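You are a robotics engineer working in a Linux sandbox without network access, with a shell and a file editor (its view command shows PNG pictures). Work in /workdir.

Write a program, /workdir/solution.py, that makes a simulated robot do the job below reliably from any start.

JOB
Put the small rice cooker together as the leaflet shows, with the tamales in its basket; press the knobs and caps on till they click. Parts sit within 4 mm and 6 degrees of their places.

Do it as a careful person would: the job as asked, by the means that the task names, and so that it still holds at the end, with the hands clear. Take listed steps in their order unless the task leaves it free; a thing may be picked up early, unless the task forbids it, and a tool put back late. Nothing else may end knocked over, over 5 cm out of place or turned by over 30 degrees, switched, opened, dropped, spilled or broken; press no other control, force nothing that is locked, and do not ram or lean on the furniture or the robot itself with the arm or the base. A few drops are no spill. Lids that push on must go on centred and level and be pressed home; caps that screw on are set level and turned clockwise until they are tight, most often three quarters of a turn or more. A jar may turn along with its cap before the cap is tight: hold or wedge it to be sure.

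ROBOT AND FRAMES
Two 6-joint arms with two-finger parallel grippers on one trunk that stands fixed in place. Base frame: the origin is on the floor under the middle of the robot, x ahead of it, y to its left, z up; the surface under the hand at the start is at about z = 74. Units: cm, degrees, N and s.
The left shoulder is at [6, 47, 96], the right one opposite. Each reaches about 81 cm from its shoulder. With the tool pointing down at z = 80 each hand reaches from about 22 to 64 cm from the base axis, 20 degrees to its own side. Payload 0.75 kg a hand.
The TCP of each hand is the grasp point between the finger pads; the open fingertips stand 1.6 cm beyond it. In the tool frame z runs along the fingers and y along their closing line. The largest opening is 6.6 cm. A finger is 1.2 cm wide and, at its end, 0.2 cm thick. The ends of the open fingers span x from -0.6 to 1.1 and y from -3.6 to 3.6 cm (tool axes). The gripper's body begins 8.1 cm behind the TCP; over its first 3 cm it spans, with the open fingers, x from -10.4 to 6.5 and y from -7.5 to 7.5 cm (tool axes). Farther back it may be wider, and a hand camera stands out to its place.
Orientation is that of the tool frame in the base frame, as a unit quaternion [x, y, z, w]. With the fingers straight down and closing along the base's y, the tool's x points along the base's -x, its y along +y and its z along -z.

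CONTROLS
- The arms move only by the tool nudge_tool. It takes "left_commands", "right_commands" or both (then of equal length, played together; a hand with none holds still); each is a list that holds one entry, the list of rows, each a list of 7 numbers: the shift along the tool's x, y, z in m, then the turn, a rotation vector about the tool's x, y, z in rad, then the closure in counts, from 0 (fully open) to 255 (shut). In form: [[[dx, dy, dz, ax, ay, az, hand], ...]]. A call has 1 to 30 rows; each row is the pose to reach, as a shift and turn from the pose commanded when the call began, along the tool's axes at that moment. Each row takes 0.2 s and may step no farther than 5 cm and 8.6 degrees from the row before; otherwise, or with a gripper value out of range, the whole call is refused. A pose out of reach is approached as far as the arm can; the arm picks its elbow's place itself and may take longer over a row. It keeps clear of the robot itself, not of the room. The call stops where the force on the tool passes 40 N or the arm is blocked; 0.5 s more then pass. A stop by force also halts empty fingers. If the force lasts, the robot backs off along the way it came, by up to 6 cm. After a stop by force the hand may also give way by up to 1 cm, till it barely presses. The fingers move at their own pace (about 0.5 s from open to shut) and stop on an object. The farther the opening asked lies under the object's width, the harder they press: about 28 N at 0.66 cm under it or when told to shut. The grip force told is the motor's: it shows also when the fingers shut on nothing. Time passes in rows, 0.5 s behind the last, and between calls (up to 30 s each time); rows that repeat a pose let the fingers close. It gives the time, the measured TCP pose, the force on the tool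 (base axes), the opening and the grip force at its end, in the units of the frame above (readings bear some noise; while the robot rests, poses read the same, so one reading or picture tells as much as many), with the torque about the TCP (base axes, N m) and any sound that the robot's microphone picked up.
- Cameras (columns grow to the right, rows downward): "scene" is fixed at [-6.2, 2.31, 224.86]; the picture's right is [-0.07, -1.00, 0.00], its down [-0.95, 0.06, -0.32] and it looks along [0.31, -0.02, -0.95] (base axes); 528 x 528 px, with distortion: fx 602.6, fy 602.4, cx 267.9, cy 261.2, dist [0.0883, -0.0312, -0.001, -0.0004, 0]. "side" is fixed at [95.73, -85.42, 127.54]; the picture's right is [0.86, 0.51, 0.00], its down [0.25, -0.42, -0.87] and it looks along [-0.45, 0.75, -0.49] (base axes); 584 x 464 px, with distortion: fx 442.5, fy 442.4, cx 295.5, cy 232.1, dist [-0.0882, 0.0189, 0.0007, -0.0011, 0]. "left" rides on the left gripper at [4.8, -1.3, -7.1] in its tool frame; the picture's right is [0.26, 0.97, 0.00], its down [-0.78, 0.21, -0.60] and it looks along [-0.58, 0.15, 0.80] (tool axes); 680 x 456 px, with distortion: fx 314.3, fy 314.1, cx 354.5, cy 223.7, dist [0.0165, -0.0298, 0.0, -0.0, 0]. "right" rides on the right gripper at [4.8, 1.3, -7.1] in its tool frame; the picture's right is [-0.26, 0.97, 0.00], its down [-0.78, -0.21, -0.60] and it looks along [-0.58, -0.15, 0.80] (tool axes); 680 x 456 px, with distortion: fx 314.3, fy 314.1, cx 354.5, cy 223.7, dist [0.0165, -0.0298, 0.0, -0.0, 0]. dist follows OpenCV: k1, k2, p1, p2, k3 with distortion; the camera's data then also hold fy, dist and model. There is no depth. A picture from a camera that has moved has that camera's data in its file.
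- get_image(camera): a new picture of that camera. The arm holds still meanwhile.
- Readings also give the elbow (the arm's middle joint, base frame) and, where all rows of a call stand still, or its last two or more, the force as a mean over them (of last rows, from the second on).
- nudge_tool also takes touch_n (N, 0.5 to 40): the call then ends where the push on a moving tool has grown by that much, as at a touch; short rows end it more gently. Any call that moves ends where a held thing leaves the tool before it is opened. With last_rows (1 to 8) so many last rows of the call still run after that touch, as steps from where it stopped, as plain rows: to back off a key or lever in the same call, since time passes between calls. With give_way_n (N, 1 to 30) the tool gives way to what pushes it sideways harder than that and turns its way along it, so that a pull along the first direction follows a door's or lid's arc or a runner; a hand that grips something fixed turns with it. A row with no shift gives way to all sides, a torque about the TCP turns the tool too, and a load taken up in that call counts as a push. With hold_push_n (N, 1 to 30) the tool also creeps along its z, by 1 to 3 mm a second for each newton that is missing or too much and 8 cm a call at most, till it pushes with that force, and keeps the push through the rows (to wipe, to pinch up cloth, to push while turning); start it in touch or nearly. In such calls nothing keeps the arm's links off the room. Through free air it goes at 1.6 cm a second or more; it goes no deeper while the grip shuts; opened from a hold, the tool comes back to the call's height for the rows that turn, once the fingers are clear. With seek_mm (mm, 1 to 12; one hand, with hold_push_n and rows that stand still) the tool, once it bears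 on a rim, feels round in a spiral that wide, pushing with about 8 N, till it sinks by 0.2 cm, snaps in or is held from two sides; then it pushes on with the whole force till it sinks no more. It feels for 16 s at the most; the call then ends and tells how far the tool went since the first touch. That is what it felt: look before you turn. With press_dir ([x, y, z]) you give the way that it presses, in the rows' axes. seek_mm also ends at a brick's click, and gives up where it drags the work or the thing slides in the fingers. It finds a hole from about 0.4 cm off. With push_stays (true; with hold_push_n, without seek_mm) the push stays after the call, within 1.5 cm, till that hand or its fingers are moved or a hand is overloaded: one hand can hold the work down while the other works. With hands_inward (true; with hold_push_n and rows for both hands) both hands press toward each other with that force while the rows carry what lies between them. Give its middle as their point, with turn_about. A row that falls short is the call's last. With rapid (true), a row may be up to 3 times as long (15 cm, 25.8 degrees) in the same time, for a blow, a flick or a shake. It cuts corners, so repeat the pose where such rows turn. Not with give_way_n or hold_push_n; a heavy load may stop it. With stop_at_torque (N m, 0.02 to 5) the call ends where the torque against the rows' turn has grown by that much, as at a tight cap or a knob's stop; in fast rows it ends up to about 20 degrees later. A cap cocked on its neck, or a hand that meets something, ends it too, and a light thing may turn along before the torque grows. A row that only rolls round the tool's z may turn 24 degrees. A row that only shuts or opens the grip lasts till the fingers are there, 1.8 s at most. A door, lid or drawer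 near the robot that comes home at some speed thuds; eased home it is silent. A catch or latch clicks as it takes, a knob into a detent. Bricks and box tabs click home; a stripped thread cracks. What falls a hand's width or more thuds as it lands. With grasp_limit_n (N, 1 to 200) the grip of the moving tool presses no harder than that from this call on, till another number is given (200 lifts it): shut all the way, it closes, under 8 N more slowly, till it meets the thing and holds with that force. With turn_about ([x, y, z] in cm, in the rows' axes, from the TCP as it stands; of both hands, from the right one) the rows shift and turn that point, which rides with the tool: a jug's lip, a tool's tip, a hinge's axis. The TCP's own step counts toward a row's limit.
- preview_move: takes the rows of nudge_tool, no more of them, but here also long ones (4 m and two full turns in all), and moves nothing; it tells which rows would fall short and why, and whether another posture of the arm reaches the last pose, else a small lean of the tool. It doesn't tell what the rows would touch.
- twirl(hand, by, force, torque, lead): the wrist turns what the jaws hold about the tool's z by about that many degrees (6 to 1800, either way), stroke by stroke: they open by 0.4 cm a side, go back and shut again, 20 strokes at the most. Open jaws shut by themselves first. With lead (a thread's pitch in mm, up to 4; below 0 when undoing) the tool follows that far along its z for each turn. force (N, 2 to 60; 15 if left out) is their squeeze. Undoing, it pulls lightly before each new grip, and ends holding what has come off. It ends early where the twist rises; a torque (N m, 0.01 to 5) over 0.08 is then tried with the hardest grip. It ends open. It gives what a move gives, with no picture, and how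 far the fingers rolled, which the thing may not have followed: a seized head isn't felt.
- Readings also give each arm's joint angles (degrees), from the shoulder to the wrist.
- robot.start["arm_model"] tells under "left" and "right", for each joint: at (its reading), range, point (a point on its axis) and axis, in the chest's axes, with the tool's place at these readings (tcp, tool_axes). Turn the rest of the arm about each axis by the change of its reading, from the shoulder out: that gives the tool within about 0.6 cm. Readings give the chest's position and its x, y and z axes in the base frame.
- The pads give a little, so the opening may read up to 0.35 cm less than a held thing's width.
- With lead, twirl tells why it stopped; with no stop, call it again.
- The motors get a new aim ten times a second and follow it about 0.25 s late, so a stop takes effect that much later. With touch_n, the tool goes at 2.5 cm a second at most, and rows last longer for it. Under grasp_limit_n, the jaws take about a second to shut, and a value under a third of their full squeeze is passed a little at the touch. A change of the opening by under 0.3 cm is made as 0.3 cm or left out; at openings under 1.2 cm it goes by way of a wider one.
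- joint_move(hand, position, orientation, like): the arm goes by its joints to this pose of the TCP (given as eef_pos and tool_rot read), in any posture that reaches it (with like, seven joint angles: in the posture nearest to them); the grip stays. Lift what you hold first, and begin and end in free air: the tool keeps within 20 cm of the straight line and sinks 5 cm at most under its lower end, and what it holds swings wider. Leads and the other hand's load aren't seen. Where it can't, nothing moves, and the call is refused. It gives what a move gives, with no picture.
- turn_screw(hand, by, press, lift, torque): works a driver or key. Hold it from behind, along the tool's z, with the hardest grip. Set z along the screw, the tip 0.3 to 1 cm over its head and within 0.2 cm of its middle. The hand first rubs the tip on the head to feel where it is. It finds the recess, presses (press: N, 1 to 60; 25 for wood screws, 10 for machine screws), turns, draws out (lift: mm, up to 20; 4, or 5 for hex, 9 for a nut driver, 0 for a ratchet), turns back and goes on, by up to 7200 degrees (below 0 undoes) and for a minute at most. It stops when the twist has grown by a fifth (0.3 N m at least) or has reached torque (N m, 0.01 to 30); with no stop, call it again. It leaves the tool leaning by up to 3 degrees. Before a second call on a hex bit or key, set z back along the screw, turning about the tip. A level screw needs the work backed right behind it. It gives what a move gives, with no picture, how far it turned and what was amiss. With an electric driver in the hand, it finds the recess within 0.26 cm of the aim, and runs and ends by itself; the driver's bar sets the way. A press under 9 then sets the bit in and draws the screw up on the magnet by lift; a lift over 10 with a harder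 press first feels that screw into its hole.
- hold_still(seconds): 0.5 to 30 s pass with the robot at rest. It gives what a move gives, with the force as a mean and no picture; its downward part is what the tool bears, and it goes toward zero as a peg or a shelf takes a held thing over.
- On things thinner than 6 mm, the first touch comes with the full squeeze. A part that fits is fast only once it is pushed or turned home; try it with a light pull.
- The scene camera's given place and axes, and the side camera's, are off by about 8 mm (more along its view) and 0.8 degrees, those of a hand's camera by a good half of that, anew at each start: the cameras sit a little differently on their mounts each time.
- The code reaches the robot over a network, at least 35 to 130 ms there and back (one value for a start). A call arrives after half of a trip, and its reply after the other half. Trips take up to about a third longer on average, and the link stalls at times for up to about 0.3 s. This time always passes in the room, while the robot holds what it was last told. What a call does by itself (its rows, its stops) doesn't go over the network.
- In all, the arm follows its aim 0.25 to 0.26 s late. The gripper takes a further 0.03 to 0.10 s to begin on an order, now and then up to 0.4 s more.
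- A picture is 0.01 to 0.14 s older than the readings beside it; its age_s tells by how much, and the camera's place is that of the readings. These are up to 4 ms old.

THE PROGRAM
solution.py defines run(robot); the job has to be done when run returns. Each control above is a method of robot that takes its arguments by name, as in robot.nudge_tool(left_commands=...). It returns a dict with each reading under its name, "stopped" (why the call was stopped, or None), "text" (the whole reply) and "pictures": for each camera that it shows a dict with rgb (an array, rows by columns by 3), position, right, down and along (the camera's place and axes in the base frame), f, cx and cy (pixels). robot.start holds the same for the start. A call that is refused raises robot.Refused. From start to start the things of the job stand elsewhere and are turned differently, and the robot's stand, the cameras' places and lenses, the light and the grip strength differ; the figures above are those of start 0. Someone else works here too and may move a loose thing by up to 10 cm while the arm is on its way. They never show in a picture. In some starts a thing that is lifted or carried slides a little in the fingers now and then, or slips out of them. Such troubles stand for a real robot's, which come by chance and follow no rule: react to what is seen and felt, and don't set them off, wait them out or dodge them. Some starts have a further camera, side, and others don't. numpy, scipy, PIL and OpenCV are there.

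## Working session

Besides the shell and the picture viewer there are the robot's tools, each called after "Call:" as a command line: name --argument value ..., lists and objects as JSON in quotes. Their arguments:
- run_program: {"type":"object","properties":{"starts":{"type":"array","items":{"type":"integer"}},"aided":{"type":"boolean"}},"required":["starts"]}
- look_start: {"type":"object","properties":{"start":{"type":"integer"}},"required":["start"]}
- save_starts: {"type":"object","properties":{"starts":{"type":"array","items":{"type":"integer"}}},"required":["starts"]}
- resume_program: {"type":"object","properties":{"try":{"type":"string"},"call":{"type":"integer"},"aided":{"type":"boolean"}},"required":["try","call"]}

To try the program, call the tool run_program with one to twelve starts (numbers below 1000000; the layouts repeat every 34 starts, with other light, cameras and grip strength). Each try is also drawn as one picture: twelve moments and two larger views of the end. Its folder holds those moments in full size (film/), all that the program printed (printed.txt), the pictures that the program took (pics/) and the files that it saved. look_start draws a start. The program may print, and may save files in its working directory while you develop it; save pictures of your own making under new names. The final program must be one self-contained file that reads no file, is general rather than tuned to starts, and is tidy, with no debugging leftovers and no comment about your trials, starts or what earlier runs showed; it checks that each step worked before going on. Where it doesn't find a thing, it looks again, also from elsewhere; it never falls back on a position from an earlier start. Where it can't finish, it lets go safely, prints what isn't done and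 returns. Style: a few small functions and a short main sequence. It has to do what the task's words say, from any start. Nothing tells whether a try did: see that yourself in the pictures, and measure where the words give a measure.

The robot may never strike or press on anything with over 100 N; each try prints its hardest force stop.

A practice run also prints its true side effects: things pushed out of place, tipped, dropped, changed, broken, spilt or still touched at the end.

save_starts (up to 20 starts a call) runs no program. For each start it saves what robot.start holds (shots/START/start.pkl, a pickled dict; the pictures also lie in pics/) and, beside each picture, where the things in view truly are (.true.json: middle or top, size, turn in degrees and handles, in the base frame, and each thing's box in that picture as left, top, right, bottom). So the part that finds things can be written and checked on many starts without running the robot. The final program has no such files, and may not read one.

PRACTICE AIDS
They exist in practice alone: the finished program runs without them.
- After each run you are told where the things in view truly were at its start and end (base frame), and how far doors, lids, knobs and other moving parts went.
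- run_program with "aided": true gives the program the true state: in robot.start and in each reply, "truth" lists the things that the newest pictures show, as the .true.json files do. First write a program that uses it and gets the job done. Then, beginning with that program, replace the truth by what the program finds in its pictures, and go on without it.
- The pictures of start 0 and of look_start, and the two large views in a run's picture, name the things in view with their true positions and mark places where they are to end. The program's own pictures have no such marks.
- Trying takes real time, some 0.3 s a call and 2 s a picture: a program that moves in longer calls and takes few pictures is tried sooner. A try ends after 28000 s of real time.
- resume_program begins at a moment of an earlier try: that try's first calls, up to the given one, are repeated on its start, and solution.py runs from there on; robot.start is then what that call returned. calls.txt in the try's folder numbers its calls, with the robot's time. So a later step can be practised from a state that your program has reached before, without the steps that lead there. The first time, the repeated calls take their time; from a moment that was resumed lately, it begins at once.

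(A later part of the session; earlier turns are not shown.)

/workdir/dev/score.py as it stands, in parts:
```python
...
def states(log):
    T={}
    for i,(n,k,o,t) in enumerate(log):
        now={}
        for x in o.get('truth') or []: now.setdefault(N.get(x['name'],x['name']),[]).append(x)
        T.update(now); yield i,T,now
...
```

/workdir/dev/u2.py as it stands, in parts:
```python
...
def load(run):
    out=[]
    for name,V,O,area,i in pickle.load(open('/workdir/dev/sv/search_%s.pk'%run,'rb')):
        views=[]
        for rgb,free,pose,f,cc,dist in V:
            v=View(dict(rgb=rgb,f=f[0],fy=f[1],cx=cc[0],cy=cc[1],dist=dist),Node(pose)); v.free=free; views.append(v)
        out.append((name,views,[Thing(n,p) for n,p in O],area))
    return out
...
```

View /workdir/v/a.png

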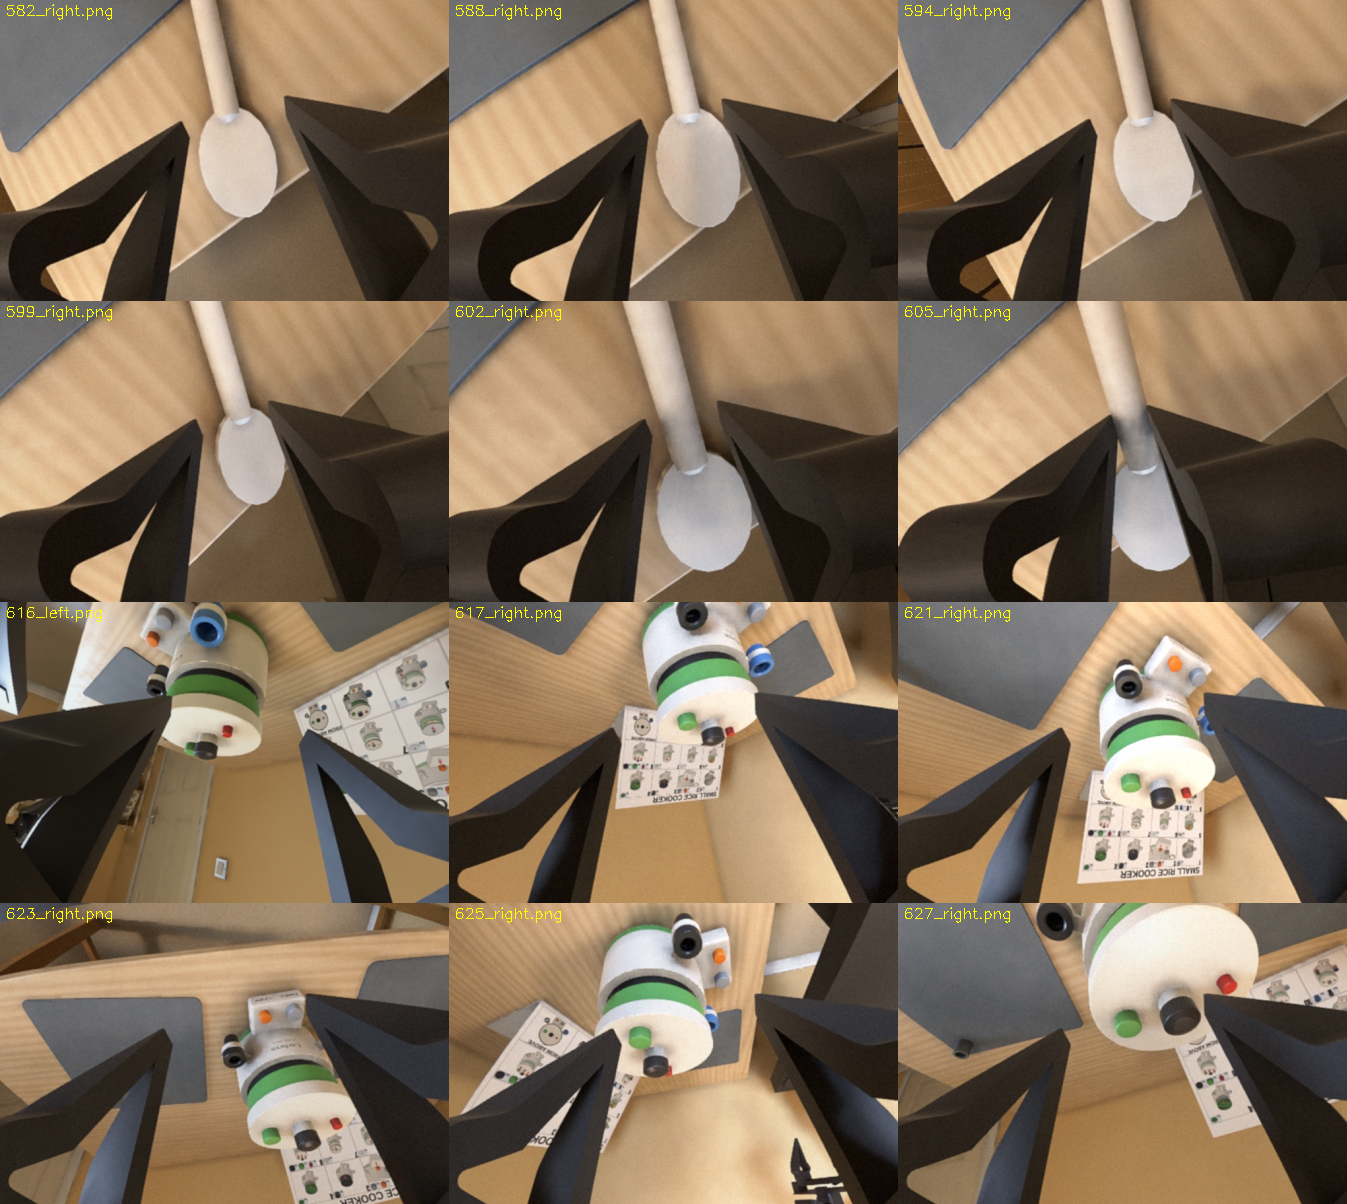

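```bash
cd /workdir && sed -n 398,425p src/i_job.py; cat dev/rec.py; cat > solution.py <<'E'
def run(robot):
    print(robot.start['text'])
    print(robot.start.get('truth'))
E
```

```text
                arm.move(shifted(arm.tool.pose, -0.7 * EZ))
    elif not part and cell.clearance(arm, arm.q[None])[0] < 1:
        with contextlib.suppress(Trouble):
            arm.move(arm.tool.pose @ frame(-BACK_OFF * EZ))
    if arm.held:
        below = part.step and misfit(part, seat(cell.things, part.step))[0] < 2
        part.parent, part.local = None, seat(cell.things, part.step) if below else upright((*part.pose[:2, 3], TABLE))
        cell.attach(part, cell.named(part.step.base)[0] if below else None, spread(0.3, 3))
        cell.lost.add(part)
        let_go(arm)


def recover(cell):
    """After trouble: frees the hands and finds what was lost sight of, on the cooker or on the table."""
    for arm in cell.arms:
        free_hand(cell, arm)
    for thing in sorted(cell.lost, key=lambda thing: (thing.name != "body", thing.name)):
        if not ((thing.parent or thing.name == "body") and thing in cell.things and see_again(cell, thing)):
            cell.search(thing)
            if thing.step and thing.pose[2, 3] > TABLE + 3 and misfit(thing, seat(cell.things, thing.step))[0] < 9:
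                cell.attach(thing, cell.named(thing.step.base)[0], spread(0.2, 1.5))


def views_of_cooker(cell):
    for arm in cell.arms:
        watch(cell, arm)
    views = [cell.view(arm) for arm in cell.arms]
    cell.refresh(views)
import pickle, time, traceback
np.set_printoptions(precision=2,suppress=True,linewidth=200)
class Rec:
    def __init__(s,robot):
        s.r=robot; s.start=robot.start; s.Refused=robot.Refused; s.log=[('start',{},robot.start,None)]; s.tag=None
    def __getattr__(s,name):
        def f(**k):
            o=getattr(s.r,name)(**k); s.log.append((name,k,dict(o),s.tag)); return o
        return f
    def save(s):
        for n,k,o,t in s.log:
            if n!='start' and o.get('pictures'):
                o['pictures']={c:{**p,'rgb':cv2.imencode('.png',p['rgb'])[1]} for c,p in o['pictures'].items()}
        pickle.dump(s.log,open('log.pkl','wb'))
def load_log(path):
    log=pickle.load(open(path,'rb'))
    for n,k,o,t in log:
        if n!='start' and o.get('pictures'):
            for p in o['pictures'].values(): p['rgb']=cv2.imdecode(p['rgb'],1)
    return log
```

Call:
resume_program --try "035_start1114" --call 565 --aided true

```text
start 1114: the program ran to its end; ended at 844 s after 0 calls; force stops 0; side effects: none; picture: runs/036_start1114/film.png
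truly, at the start (base frame, cm): small cooker body middle [46.9, -3.3, 79.7], turned -87.0 degrees; small inner pot middle [55.4, 22.0, 79.1], turned -90.0 degrees; steamer basket middle [58.5, -35.6, 76.9], turned 61.0 degrees; tamale middle [30.8, 5.5, 75.1], turned 85.0 degrees; tamale middle [36.4, 20.7, 75.5], turned -104.0 degrees; tamale middle [62.1, 36.4, 75.5], turned -97.0 degrees; inner lid middle [34.4, -48.5, 77.0], turned 164.0 degrees; outer lid middle [40.0, 35.4, 76.4], turned -90.0 degrees; float valve middle [51.4, 42.9, 75.7], turned 136.0 degrees; drip cup middle [39.8, -33.5, 76.8], turned -57.0 degrees; paddle holder middle [44.3, -26.6, 77.4], turned -166.0 degrees; rice paddle middle [51.5, -59.3, 74.9], turned -26.0 degrees; lid knob middle [54.2, 54.6, 75.1], turned -158.0 degrees; vent cap middle [67.3, -12.1, 74.8], turned 48.0 degrees; timer knob middle [30.1, -10.9, 74.9], turned -79.0 degrees; button cap middle [27.9, 33.0, 74.8], turned -72.0 degrees
truly, at the end (base frame, cm): small cooker body middle [46.8, -3.3, 79.7], turned -87.0 degrees; small inner pot middle [49.4, -3.3, 82.7], turned -179.0 degrees; steamer basket middle [49.4, -3.2, 89.1], turned 92.0 degrees; tamale middle [53.6, -2.9, 88.9], turned 92.0 degrees; tamale middle [45.2, -3.3, 88.9], turned -87.0 degrees; tamale middle [49.5, -3.2, 88.9], turned -88.0 degrees; inner lid middle [49.5, -3.3, 93.5], turned -111.0 degrees; outer lid middle [49.5, -3.2, 93.1], turned -86.0 degrees; float valve middle [49.1, 2.2, 93.5], turned 177.0 degrees; drip cup middle [40.7, 5.6, 81.6], turned -12.0 degrees; paddle holder middle [41.6, -13.0, 80.9], turned 117.0 degrees; rice paddle middle [16.2, -6.3, 5.0], turned 0.0 degrees; lid knob middle [49.5, -3.3, 96.2], turned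 49.0 degrees; vent cap middle [49.8, -8.7, 94.4], turned 11.0 degrees; timer knob middle [36.5, -1.4, 78.9], turned -166.0 degrees; button cap middle [36.8, -6.5, 78.8], turned -128.0 degrees
ht_joint angles: [28.8, 14.8, 0.0, 124.8, 118.7, 50.5, -148.8]
right_elbow: [17.79, -40.5, 123.49]
right joints allow a turn about the tool's z of: [320.0, -20.0]
chest position: [0.02, -0.0, 96.01]
chest axes: [[1.0, 0.0, 0.0], [0.0, 1.0, 0.0], [0.0, 0.0, 1.0]]
heard: thud
stopped in row 2 (right hand): the held thing left the tool; the commanded pose is now the measured one
[{'name': 'small cooker body', 'centre': [46.8, -3.3, 79.7], 'size': [23.1, 24.6, 11.5], 'yaw': -87.0, 'tilt': 0, 'foot_top_z': [74.0, 85.5]}, {'name': 'small inner pot', 'centre': [49.4, -3.3, 82.7], 'size': [15.1, 15.1, 9.4], 'yaw': -179.0, 'tilt': 0, 'foot_top_z': [78.0, 87.4]}, {'name': 'steamer basket', 'centre': [49.4, -3.2, 89.1], 'size': [16.8, 16.8, 5.0], 'yaw': 92.0, 'tilt': 0, 'foot_top_z': [86.6, 91.6]}, {'name': 'tamale', 'centre': [53.6, -2.9, 88.9], 'size': [8.0, 2.8, 2.3], 'yaw': 92.0, 'tilt': 0, 'foot_top_z': [87.8, 90.1]}, {'name': 'tamale', 'centre': [45.2, -3.3, 88.9], 'size': [8.0, 2.8, 2.3], 'yaw': -87.0, 'tilt': 0, 'foot_top_z': [87.8, 90.1]}, {'name': 'tamale', 'centre': [49.5, -3.2, 88.9], 'size': [8.0, 2.8, 2.3], 'yaw': -88.0, 'tilt': 0, 'foot_top_z': [87.8, 90.1]}, {'name': 'inner lid', 'centre': [49.5, -3.3, 93.5], 'size': [16.8, 16.8, 5.2], 'yaw': -111.0, 'tilt': 0, 'foot_top_z': [90.9, 96.1]}, {'name': 'outer lid', 'centre': [49.5, -3.2, 93.1], 'size': [17.9, 17.9, 4.0], 'yaw': -86.0, 'tilt': 0, 'foot_top_z': [91.1, 95.1]}, {'name': 'float valve', 'centre': [49.1, 2.2, 93.5], 'size': [1.6, 1.6, 2.7], 'yaw': 177.0, 'tilt': 0, 'foot_top_z': [92.2, 94.9]}, {'name': 'drip cup', 'centre':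 [40.7, 5.6, 81.6], 'size': [4.6, 4.6, 4.8], 'yaw': -12.0, 'tilt': 0, 'foot_top_z': [79.2, 84.0]}, {'name': 'paddle holder', 'centre': [41.6, -13.0, 80.9], 'size': [4.0, 4.0, 6.1], 'yaw': 117.0, 'tilt': 0, 'foot_top_z': [77.9, 84.0]}, {'name': 'rice paddle', 'centre': [16.0, -5.7, 6.4], 'size': [5.2, 1.8, 17.0], 'yaw': 0.0, 'tilt': 83, 'foot_top_z': [2.9, 9.9]}, {'name': 'lid knob', 'centre': [49.5, -3.3, 96.2], 'size': [3.8, 3.8, 2.2], 'yaw': 49.0, 'tilt': 0, 'foot_top_z': [95.1, 97.3]}, {'name': 'vent cap', 'centre': [49.8, -8.7, 94.4], 'size': [2.9, 2.9, 1.7], 'yaw': 11.0, 'tilt': 0, 'foot_top_z': [93.5, 95.2]}, {'name': 'timer knob', 'centre': [36.5, -1.4, 78.9], 'size': [2.7, 2.7, 1.8], 'yaw': -166.0, 'tilt': 0, 'foot_top_z': [78.0, 79.8]}, {'name': 'button cap', 'centre': [36.8, -6.5, 78.8], 'size': [2.1, 2.1, 1.6], 'yaw': -128.0, 'tilt': 0, 'foot_top_z': [78.0, 79.6]}]
```

```bash
cd /workdir && head -c 1500 runs/036_start1114/printed.txt; cat > solution.py <<'E'
def run(robot):
    print([(t['centre'],t['yaw'],t['tilt']) for t in robot.start.get('truth',[]) if 'paddle' in t['name']])
    for c in ('right','scene'):
        o=robot.get_image(camera=c)
        print([(t['centre'],t['yaw'],t['tilt']) for t in o.get('truth',[]) if 'paddle' in t['name']])
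    print({k:v for k,v in robot.start.items() if k.startswith('right') or k in ('t','heard','stopped')})
E
```

```text
t: 843.9
left_eef_pos: [21.64, 27.96, 106.41]
left_tool_rot: [0.383, 0.924, -0.004, -0.001]
left_contact_force: [-0.9, 0.4, -0.3]
left_torque: [0.01, -0.02, -0.02]
left_opening: 5.37
left_finger_force: 0.0
left_joint angles: [50.2, -21.4, 0.0, 110.9, 0.4, 90.5, 5.2]
left_elbow: [2.5, 51.2, 126.11]
right_eef_pos: [40.46, -12.64, 95.79]
right_tool_rot: [-0.495, 0.614, 0.346, 0.509]
right_contact_force: [-0.8, -0.2, -0.1]
right_torque: [0.06, -0.01, -0.02]
right_opening: 0.0
right_finger_force: 21.1
right_joint angles: [28.8, 14.8, 0.0, 124.8, 118.7, 50.5, -148.8]
right_elbow: [17.79, -40.5, 123.49]
right joints allow a turn about the tool's z of: [320.0, -20.0]
chest position: [0.02, -0.0, 96.01]
chest axes: [[1.0, 0.0, 0.0], [0.0, 1.0, 0.0], [0.0, 0.0, 1.0]]
heard: thud
stopped in row 2 (right hand): the held thing left the tool; the commanded pose is now the measured one
[{'name': 'small cooker body', 'centre': [46.8, -3.3, 79.7], 'size': [23.1, 24.6, 11.5], 'yaw': -87.0, 'tilt': 0, 'foot_top_z': [74.0, 85.5]}, {'name': 'small inner pot', 'centre': [49.4, -3.3, 82.7], 'size': [15.1, 15.1, 9.4], 'yaw': -179.0, 'tilt': 0, 'foot_top_z': [78.0, 87.4]}, {'name': 'steamer basket', 'centre': [49.4, -3.2, 89.1], 'size': [16.8, 16.8, 5.0], 'yaw': 92.0, 'tilt': 0, 'foot_top_z': [86.6, 91.6]}, {'name': 'tamale', 'centre': [53.6, -2.9, 88.9], 'size': [8.0, 2.8, 2.3], 'yaw': 92.0, 'tilt': 0, 'foot_top_z': [87.8, 90.1]}, {'name': 'tamale', 'centre': [45.2, -3.3, 88.9], 'size': [8.0, 2.8, 2
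```

Call:
resume_program --try "035_start1114" --call 564 --aided true

```text
start 1114: the program ran to its end; ended at 843 s after 2 calls; force stops 0; side effects: sc paddle is still touched; picture: runs/037_start1114/film.png
truly, at the start (base frame, cm): small cooker body middle [46.9, -3.3, 79.7], turned -87.0 degrees; small inner pot middle [55.4, 22.0, 79.1], turned -90.0 degrees; steamer basket middle [58.5, -35.6, 76.9], turned 61.0 degrees; tamale middle [30.8, 5.5, 75.1], turned 85.0 degrees; tamale middle [36.4, 20.7, 75.5], turned -104.0 degrees; tamale middle [62.1, 36.4, 75.5], turned -97.0 degrees; inner lid middle [34.4, -48.5, 77.0], turned 164.0 degrees; outer lid middle [40.0, 35.4, 76.4], turned -90.0 degrees; float valve middle [51.4, 42.9, 75.7], turned 136.0 degrees; drip cup middle [39.8, -33.5, 76.8], turned -57.0 degrees; paddle holder middle [44.3, -26.6, 77.4], turned -166.0 degrees; rice paddle middle [51.5, -59.3, 74.9], turned -26.0 degrees; lid knob middle [54.2, 54.6, 75.1], turned -158.0 degrees; vent cap middle [67.3, -12.1, 74.8], turned 48.0 degrees; timer knob middle [30.1, -10.9, 74.9], turned -79.0 degrees; button cap middle [27.9, 33.0, 74.8], turned -72.0 degrees
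truly, at the end (base frame, cm): small cooker body middle [46.8, -3.3, 79.7], turned -87.0 degrees; small inner pot middle [49.4, -3.3, 82.7], turned -179.0 degrees; steamer basket middle [49.4, -3.2, 89.1], turned 92.0 degrees; tamale middle [53.6, -2.9, 88.9], turned 92.0 degrees; tamale middle [45.2, -3.3, 88.9], turned -87.0 degrees; tamale middle [49.5, -3.2, 88.9], turned -88.0 degrees; inner lid middle [49.5, -3.3, 93.5], turned -111.0 degrees; outer lid middle [49.4, -3.2, 93.1], turned -86.0 degrees; float valve middle [49.1, 2.2, 93.5], turned 177.0 degrees; drip cup middle [40.7, 5.6, 81.6], turned -12.0 degrees; paddle holder middle [41.6, -13.0, 80.9], turned 117.0 degrees; rice paddle middle [42.1, -12.6, 97.7], turned 146.0 degrees; lid knob middle [49.5, -3.3, 96.2], turned 49.0 degrees; vent cap middle [49.8, -8.7, 94.4], turned 11.0 degrees; timer knob middle [36.5, -1.4, 78.9], turned -166.0 degrees; button cap middle [36.8, -6.5, 78.8], turned -128.0 degrees
[([41.6, -13.0, 80.9], 117.0, 0), ([42.1, -12.6, 97.7], 146.0, 1)]
[([41.6, -13.0, 80.9], 117.0, 0), ([42.1, -12.6, 97.7], 146.0, 1)]
[([41.6, -13.0, 80.9], 117.0, 0), ([42.1, -12.6, 97.7], 146.0, 1)]
{'stopped': None, 't': 842.5, 'right_eef_pos': [40.77, -12.81, 97.87], 'right_tool_rot': [-0.494, 0.626, 0.337, 0.5], 'right_contact_force': [7.9, 3.0, -3.7], 'right_torque': [0.08, -0.02, 0.15], 'right_opening': 1.59, 'right_finger_force': 26.9, 'right_joint angles': [28.8, 11.0, 0.0, 123.4, 113.9, 46.4, -141.6], 'right_elbow': [16.09, -41.4, 124.29], "right joints allow a turn about the tool's z of": [310.0, -30.0]}
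```

```bash
cd /workdir && cp solution_035.py solution.py && cd dev && export OMP_NUM_THREADS=1 && cat > x6.py <<'E'
"""every slip in the logs"""
import sys,pickle,glob,os,re,numpy as np
from score import *
n_runs=0
for d in sorted(glob.glob('/workdir/runs/0[1-3]*_start*')):
    if int(os.path.basename(d)[:3]) in (28,29,31,34,35,36,37) or not os.path.exists(d+'/log.pkl'): continue
    log=pickle.load(open(d+'/log.pkl','rb')); n_runs+=len(log)>400
    ev=[i for i,l in enumerate(log) if 'left the tool' in str(l[2].get('stopped'))]
    if not ev: continue
    txt=open(d+'/printed.txt').read(); S={i:now for i,T,now in states(log)}
    for i in ev:
        o=log[i][2]; h='left' if 'left hand' in o['stopped'] else 'right'
        pl=[(int(a),b) for a,b in re.findall(r'\[(\d+)\] plan ([a-z ]+?) (?:left|right)',txt) if int(a)<i]
        gr=[int(a) for a in re.findall(r'\[(\d+)\] grip',txt) if int(a)<i]
        name=pl[-1][1]; key={'paddle':'rice paddle'}.get(name,name)
        after=S.get(min(i+25,max(S)),{}); v=after.get(name) or after.get(key) or []
        print(os.path.basename(d),i,name,'errand',len(pl),'calls since grip',i-gr[-1],'dt %.1f'%(o['t']-log[gr[-1]][2]['t']),o['stopped'][:18],'from',log[gr[-1]][2][h+'_eef_pos'],'at',o[h+'_eef_pos'],'->',[(x['centre'],x['tilt']) for x in v],flush=True)
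print(n_runs)
E
python x6.py
```

```text
015_start25 287 inner lid errand 11 calls since grip 3 dt 4.9 stopped in row 5 ( from [36.71, -46.72, 78.02] at [36.79, -46.79, 88.68] -> [([36.9, -46.0, 77.0], 0)]
016_start15 224 tamale errand 6 calls since grip 3 dt 6.2 stopped in row 5 ( from [30.96, 16.22, 76.77] at [30.84, 16.5, 85.62] -> [([43.6, -4.4, 91.9], 7), ([51.9, -4.2, 89.0], 0), ([38.3, 14.7, 75.5], 0)]
016_start15 584 paddle errand 20 calls since grip 4 dt 5.1 stopped in row 1 ( from [42.9, -30.45, 75.94] at [43.14, -30.34, 80.6] -> [([42.6, -29.8, 75.3], 90)]
018_start13 199 tamale errand 6 calls since grip 1 dt 2.4 stopped in row 6 ( from [35.44, 16.49, 76.7] at [35.33, 16.57, 78.4] -> [([33.3, 26.3, 75.1], 0), ([56.9, 7.5, 91.6], 7), ([48.3, 23.5, 75.5], 0)]
019_start25 174 tamale errand 5 calls since grip 4 dt 6.9 stopped in row 1 ( from [37.04, 21.53, 76.82] at [36.72, 21.62, 81.6] -> [([54.1, 35.4, 75.5], 0), ([54.7, -2.9, 92.0], 14), ([42.6, 20.0, 75.5], 0)]
024_start162 201 tamale errand 6 calls since grip 3 dt 8.0 stopped in row 8 ( from [37.02, 20.82, 77.34] at [44.67, 11.61, 97.01] -> [([54.0, -3.0, 89.0], 0), ([45.5, -3.6, 92.2], 7), ([62.1, 36.4, 75.5], 0)]
024_start163 228 tamale errand 7 calls since grip 3 dt 6.7 stopped in row 6 ( from [37.02, 26.81, 76.97] at [43.22, 16.13, 89.6] -> [([50.5, 3.3, 91.4], 2), ([59.4, 2.9, 89.0], 0), ([34.9, 9.3, 75.1], 0)]
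026_start210 181 basket errand 6 calls since grip 3 dt 5.2 stopped in row 7 ( from [58.93, -13.92, 79.25] at [63.07, -20.66, 93.3] -> [([64.5, -21.9, 78.4], 3)]
027_start208 219 tamale errand 7 calls since grip 4 dt 8.8 stopped in row 6 ( from [48.04, 24.75, 76.95] at [51.19, 22.14, 95.67] -> [([43.1, 23.5, 75.5], 0), ([61.0, 8.0, 92.2], 171), ([53.4, 23.5, 75.5], 0)]
027_start215 314 inner lid errand 9 calls since grip 3 dt 4.5 stopped in row 6 ( from [40.77, -52.65, 78.32] at [51.89, -41.5, 86.51] -> [([51.4, 0.0, 96.3], 1)]
027_start215 369 outer lid errand 11 calls since grip 3 dt 4.5 stopped in row 5 ( from [39.77, 35.75, 78.78] at [45.97, 27.91, 88.46] -> [([51.3, -0.2, 98.6], 1)]
027_start221 181 pot errand 7 calls since grip 3 dt 4.8 stopped in row 6 ( from [50.89, 35.25, 83.83] at [48.8, 28.11, 97.13] -> [([51.7, 31.4, 80.3], 12)]
032_start235 415 paddle holder errand 14 calls since grip 1 dt 2.3 stopped in row 7 ( from [71.2, -15.76, 80.36] at [71.18, -15.66, 82.37] -> [([71.3, -14.8, 77.0], 0)]
033_start244 171 basket errand 6 calls since grip 3 dt 4.2 stopped in row 4 ( from [56.89, -27.97, 78.93] at [57.19, -27.96, 87.97] -> [([51.5, 3.2, 92.8], 2)]
033_start245 366 tamale errand 13 calls since grip 3 dt 5.6 stopped in row 2 ( from [31.37, 17.74, 76.75] at [31.45, 17.76, 82.0] -> [([42.9, -4.5, 92.6], 1), ([38.5, -4.3, 89.0], 0), ([46.9, -5.1, 89.0], 0)]
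033_start274 208 tamale errand 6 calls since grip 3 dt 6.0 stopped in row 7 ( from [38.83, 23.28, 77.4] at [43.13, 17.86, 93.55] -> [([28.1, 23.5, 75.5], 0), ([33.2, 23.5, 75.5], 0), ([39.8, 19.9, 75.5], 0)]
101
```

```bash
cd /workdir/dev && cat score.py; cat dbg.py | head -70
```

```text
"""true errors of the parts against their bases, from an aided log: score.py RUN [trace start name]"""
import sys,glob,pickle,numpy as np
N={'small cooker body':'body','small inner pot':'pot','steamer basket':'basket','rice paddle':'paddle'}
def rot(a): a=np.radians(a); return np.array([[np.cos(a),-np.sin(a),0],[np.sin(a),np.cos(a),0],[0,0,1]])
def wrap(a,p): return (a+p/2)%p-p/2
# centre offsets in the base's frame
P={'timer knob':('body',(-2.6,-12.9,-.8),0),'button cap':('body',(2.6,-12.9,-.9),0),'pot':('body',(0,0,3.0),0),'basket':('pot',(0,0,6.4),180),'tamale':('basket',(0,4.24,-.1),180),
'inner lid':('basket',(0,0,4.4),0),'outer lid':('inner lid',(0,0,-.4),360),'float valve':('outer lid',(-5.5,0,.5),0),'vent cap':('outer lid',(5.5,0,1.3),0),'lid knob':('inner lid',(0,0,2.7),0),
'paddle holder':('body',(9.3,-8.4,1.2),0),'drip cup':('body',(-9.3,-8.4,1.9),0),'paddle':('paddle holder',(0,0,6.0),180)}
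def errors(T):
    """T: name -> list of truth"""
    out={}; b=T['body'][0]
    for n,(base,off,per) in P.items():
        if n not in T or base not in T: continue
        B=T[base][0]; c=np.array(B['centre'])+(rot(b['yaw'])@[.15,2.7,0] if base=='body' else 0); yaw=B['yaw'] if base in('basket','outer lid') else b['yaw']
        for x in T[n]:
            d=rot(yaw).T@(x['centre']-c); k=n
            if n=='tamale': l=int(np.clip(round(d[1]/4.24),-1,1)); d=d-np.array(off)*[1,l,1]; k='tamale%d'%l
            else: d=d-off
            if np.linalg.norm(d)<2.5: out[k]=(d,wrap(x['yaw']-yaw-47.9*(n=='paddle'),per) if per else 0,x['tilt'])
    return out
def states(log):
    T={}
    for i,(n,k,o,t) in enumerate(log):
        now={}
        for x in o.get('truth') or []: now.setdefault(N.get(x['name'],x['name']),[]).append(x)
        T.update(now); yield i,T,now
if __name__=='__main__':
  for run in sorted(glob.glob('/workdir/runs/%s_start%s'%(sys.argv[1],sys.argv[2] if len(sys.argv)>2 else '*'))):
    if not __import__('os').path.exists(run+'/log.pkl'): continue
    log=pickle.load(open(run+'/log.pkl','rb')); E={}; last=None
    for i,T,now in states(log):
        if 'body' not in T: continue
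        e={k:v for k,v in errors(T).items() if k.rstrip('-01') in now and P[k.rstrip('-01')][0] in now}; E.update(e)
        if len(sys.argv)>3:
            s=' '.join('%s(%.1f %.1f %.1f|%d T%d)'%(k[:2]+k[-2:],*v[0],v[1],v[2]) for k,v in e.items() if k.rstrip('-01') in sys.argv[3].split(','))
            if s and s!=last: print(i,s); last=s
    print(run.split('start')[1].ljust(4),len(E),' '.join('%s %.1f%s%s'%(k[:2]+k[-1],10*np.linalg.norm(v[0]),'/%d'%v[1] if abs(v[1])>2.5 else '','/T%d'%v[2] if v[2]>1 else '') for k,v in E.items() if np.linalg.norm(v[0])>.25 or abs(v[1])>2.5 or v[2]>1))
NAMES={'small cooker body':'body','small inner pot':'pot','steamer basket':'basket','rice paddle':'paddle'}
STATE={'robot':None,'n':0,'truth':[]}
def note(*a):
    r=STATE['robot']; print('[%d]'%(len(r.log)-1+STATE.get('base',0) if r else 0),*a)
def dbg_draw(view,things,focus):
    im=view.rgb[:,:,::-1].copy(); im[view.free==0]=im[view.free==0]//4*3+np.uint8([40,0,0])
    for t in things:
        _,px,n,w=view.outline(t,things)
        for p,ww in zip(px,w): cv2.circle(im,tuple(np.int32(p*16)),12,(255,0,255) if t is focus else (0,255,255),-1,cv2.LINE_AA,4)
    return im[::-1,::-1]
def true_of(thing):
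    L=STATE['robot'].log; c=apply(thing.pose,(0,0,KINDS[thing.name].height/2 if thing.name!='inner lid' else 2.6))
    for n,k,o,t in L[::-1]:
        m=[x for x in o.get('truth') or [] if NAMES.get(x['name'],x['name'])==thing.name]
        if m:
            x=min(m,key=lambda x:np.linalg.norm(c-x['centre'])); p=np.array(x['centre'])
            if thing.name=='body': p=p+turn(EZ,x['yaw'])@[.15,2.7,0]
            return p,c,x
    return None,c,None
def check(tag,cell,part,share,views,step=None):
    p,c,x=true_of(part); s=''
    if step:
        L=inv(seat(cell.things,step))@part.pose; _,_,t,y=misfit(part,seat(cell.things,step)); s+=' off %s t%.1f y%.1f'%(L[:3,3],t,y)
    if p is not None and (views or tag=='final'):
        ref=cell.named(step.base if step else 'body')[0]; pb,cb,xb=true_of(ref)
        if pb is not None: s+=' | err %s T%.0f'%(((c-cb)-(p-pb))@cell.named('body')[0].pose[:3,:3],x['tilt'])+(' dy%.0f'%wrap(heading(part.pose[:3,0])-x['yaw']-heading(cell.named('body')[0].pose[:3,0])+true_of(cell.named('body')[0])[2]['yaw'],180) if KINDS[part.name].period else '')+(' z%.1f'%(x['foot_top_z'][0]-xb['foot_top_z'][0]) if step else '')
    if part.parent and not isinstance(part.parent,Thing):
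        w=twist_between(frame(PAD),part.parent.local); s+=' hand %s %s'%(w[:3],np.degrees(w[3:]).round(1))
    note(tag,part.name,'%.2f'%share+('/%.2f'%tint(views,part,cell.things) if views else ''),s)
    if views:
        STATE['n']=len(STATE['robot'].log)-1+STATE.get('base',0)
        cv2.imwrite('d%03d_%s.jpg'%(STATE['n'],tag),np.hstack([dbg_draw(v,cell.things,part) for v in views if v.rgb.shape[0]==456]))
def checkpoint(cell,extra=None):
    name=str(len(cell.robot.log)-1+STATE.get('base',0)); r=cell.robot; cell.robot=None; keep=[a.reply for a in cell.arms]
    for a in cell.arms: a.robot=None; a.reply={k:v for k,v in a.reply.items() if k!='pictures'}
    import io
    class P(pickle.Pickler):
        def persistent_id(s,o):
            if isinstance(o,type) and o.__name__ in('Cell','Arm','Joints','Node','Thing','Belief'): return ('c',o.__name__)
            if isinstance(o,Step): return ('t',STEPS.index(o))
            if isinstance(o,type) and o.__name__=='Move': return ('c','Move')
            if isinstance(o,Shape): return ('s',[k for k,v in SHAPES.items() if v is o][0])
    with open('ck_%s.pkl'%name,'wb') as f: P(f).dump((cell,len(r.log)-1+STATE.get('base',0),extra))
    cell.robot=r
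    for a in cell.arms: a.robot=r
    note('checkpoint',name,'t=%.0f'%max(a.reply['t'] for a in cell.arms))
def restore(path,robot):
    class U(pickle.Unpickler):
        def persistent_load(s,i): return globals()[i[1]] if i[0]=='c' else STEPS[i[1]] if i[0]=='t' else SHAPES[i[1]]
    cell,STATE['base'],extra=U(open(path,'rb')).load(); cell.robot=robot
    for a in cell.arms: a.robot=robot
    return cell,extra
Thing.cramped=False
```

```bash
cd /workdir; ls; wc -l src/*
```

```text
build.py
dev
pics
runs
shots
solution.py
solution_031.py
solution_035.py
src
src_019
src_026
src_027
src_030
src_032
start0
truths.py
v
    80 src/a_geometry.py
   189 src/b_shapes.py
   145 src/c_vision.py
   159 src/d_belief.py
   204 src/e_arm.py
   225 src/f_find.py
   152 src/g_plan.py
   270 src/h_cell.py
   701 src/i_job.py
  2125 total
```

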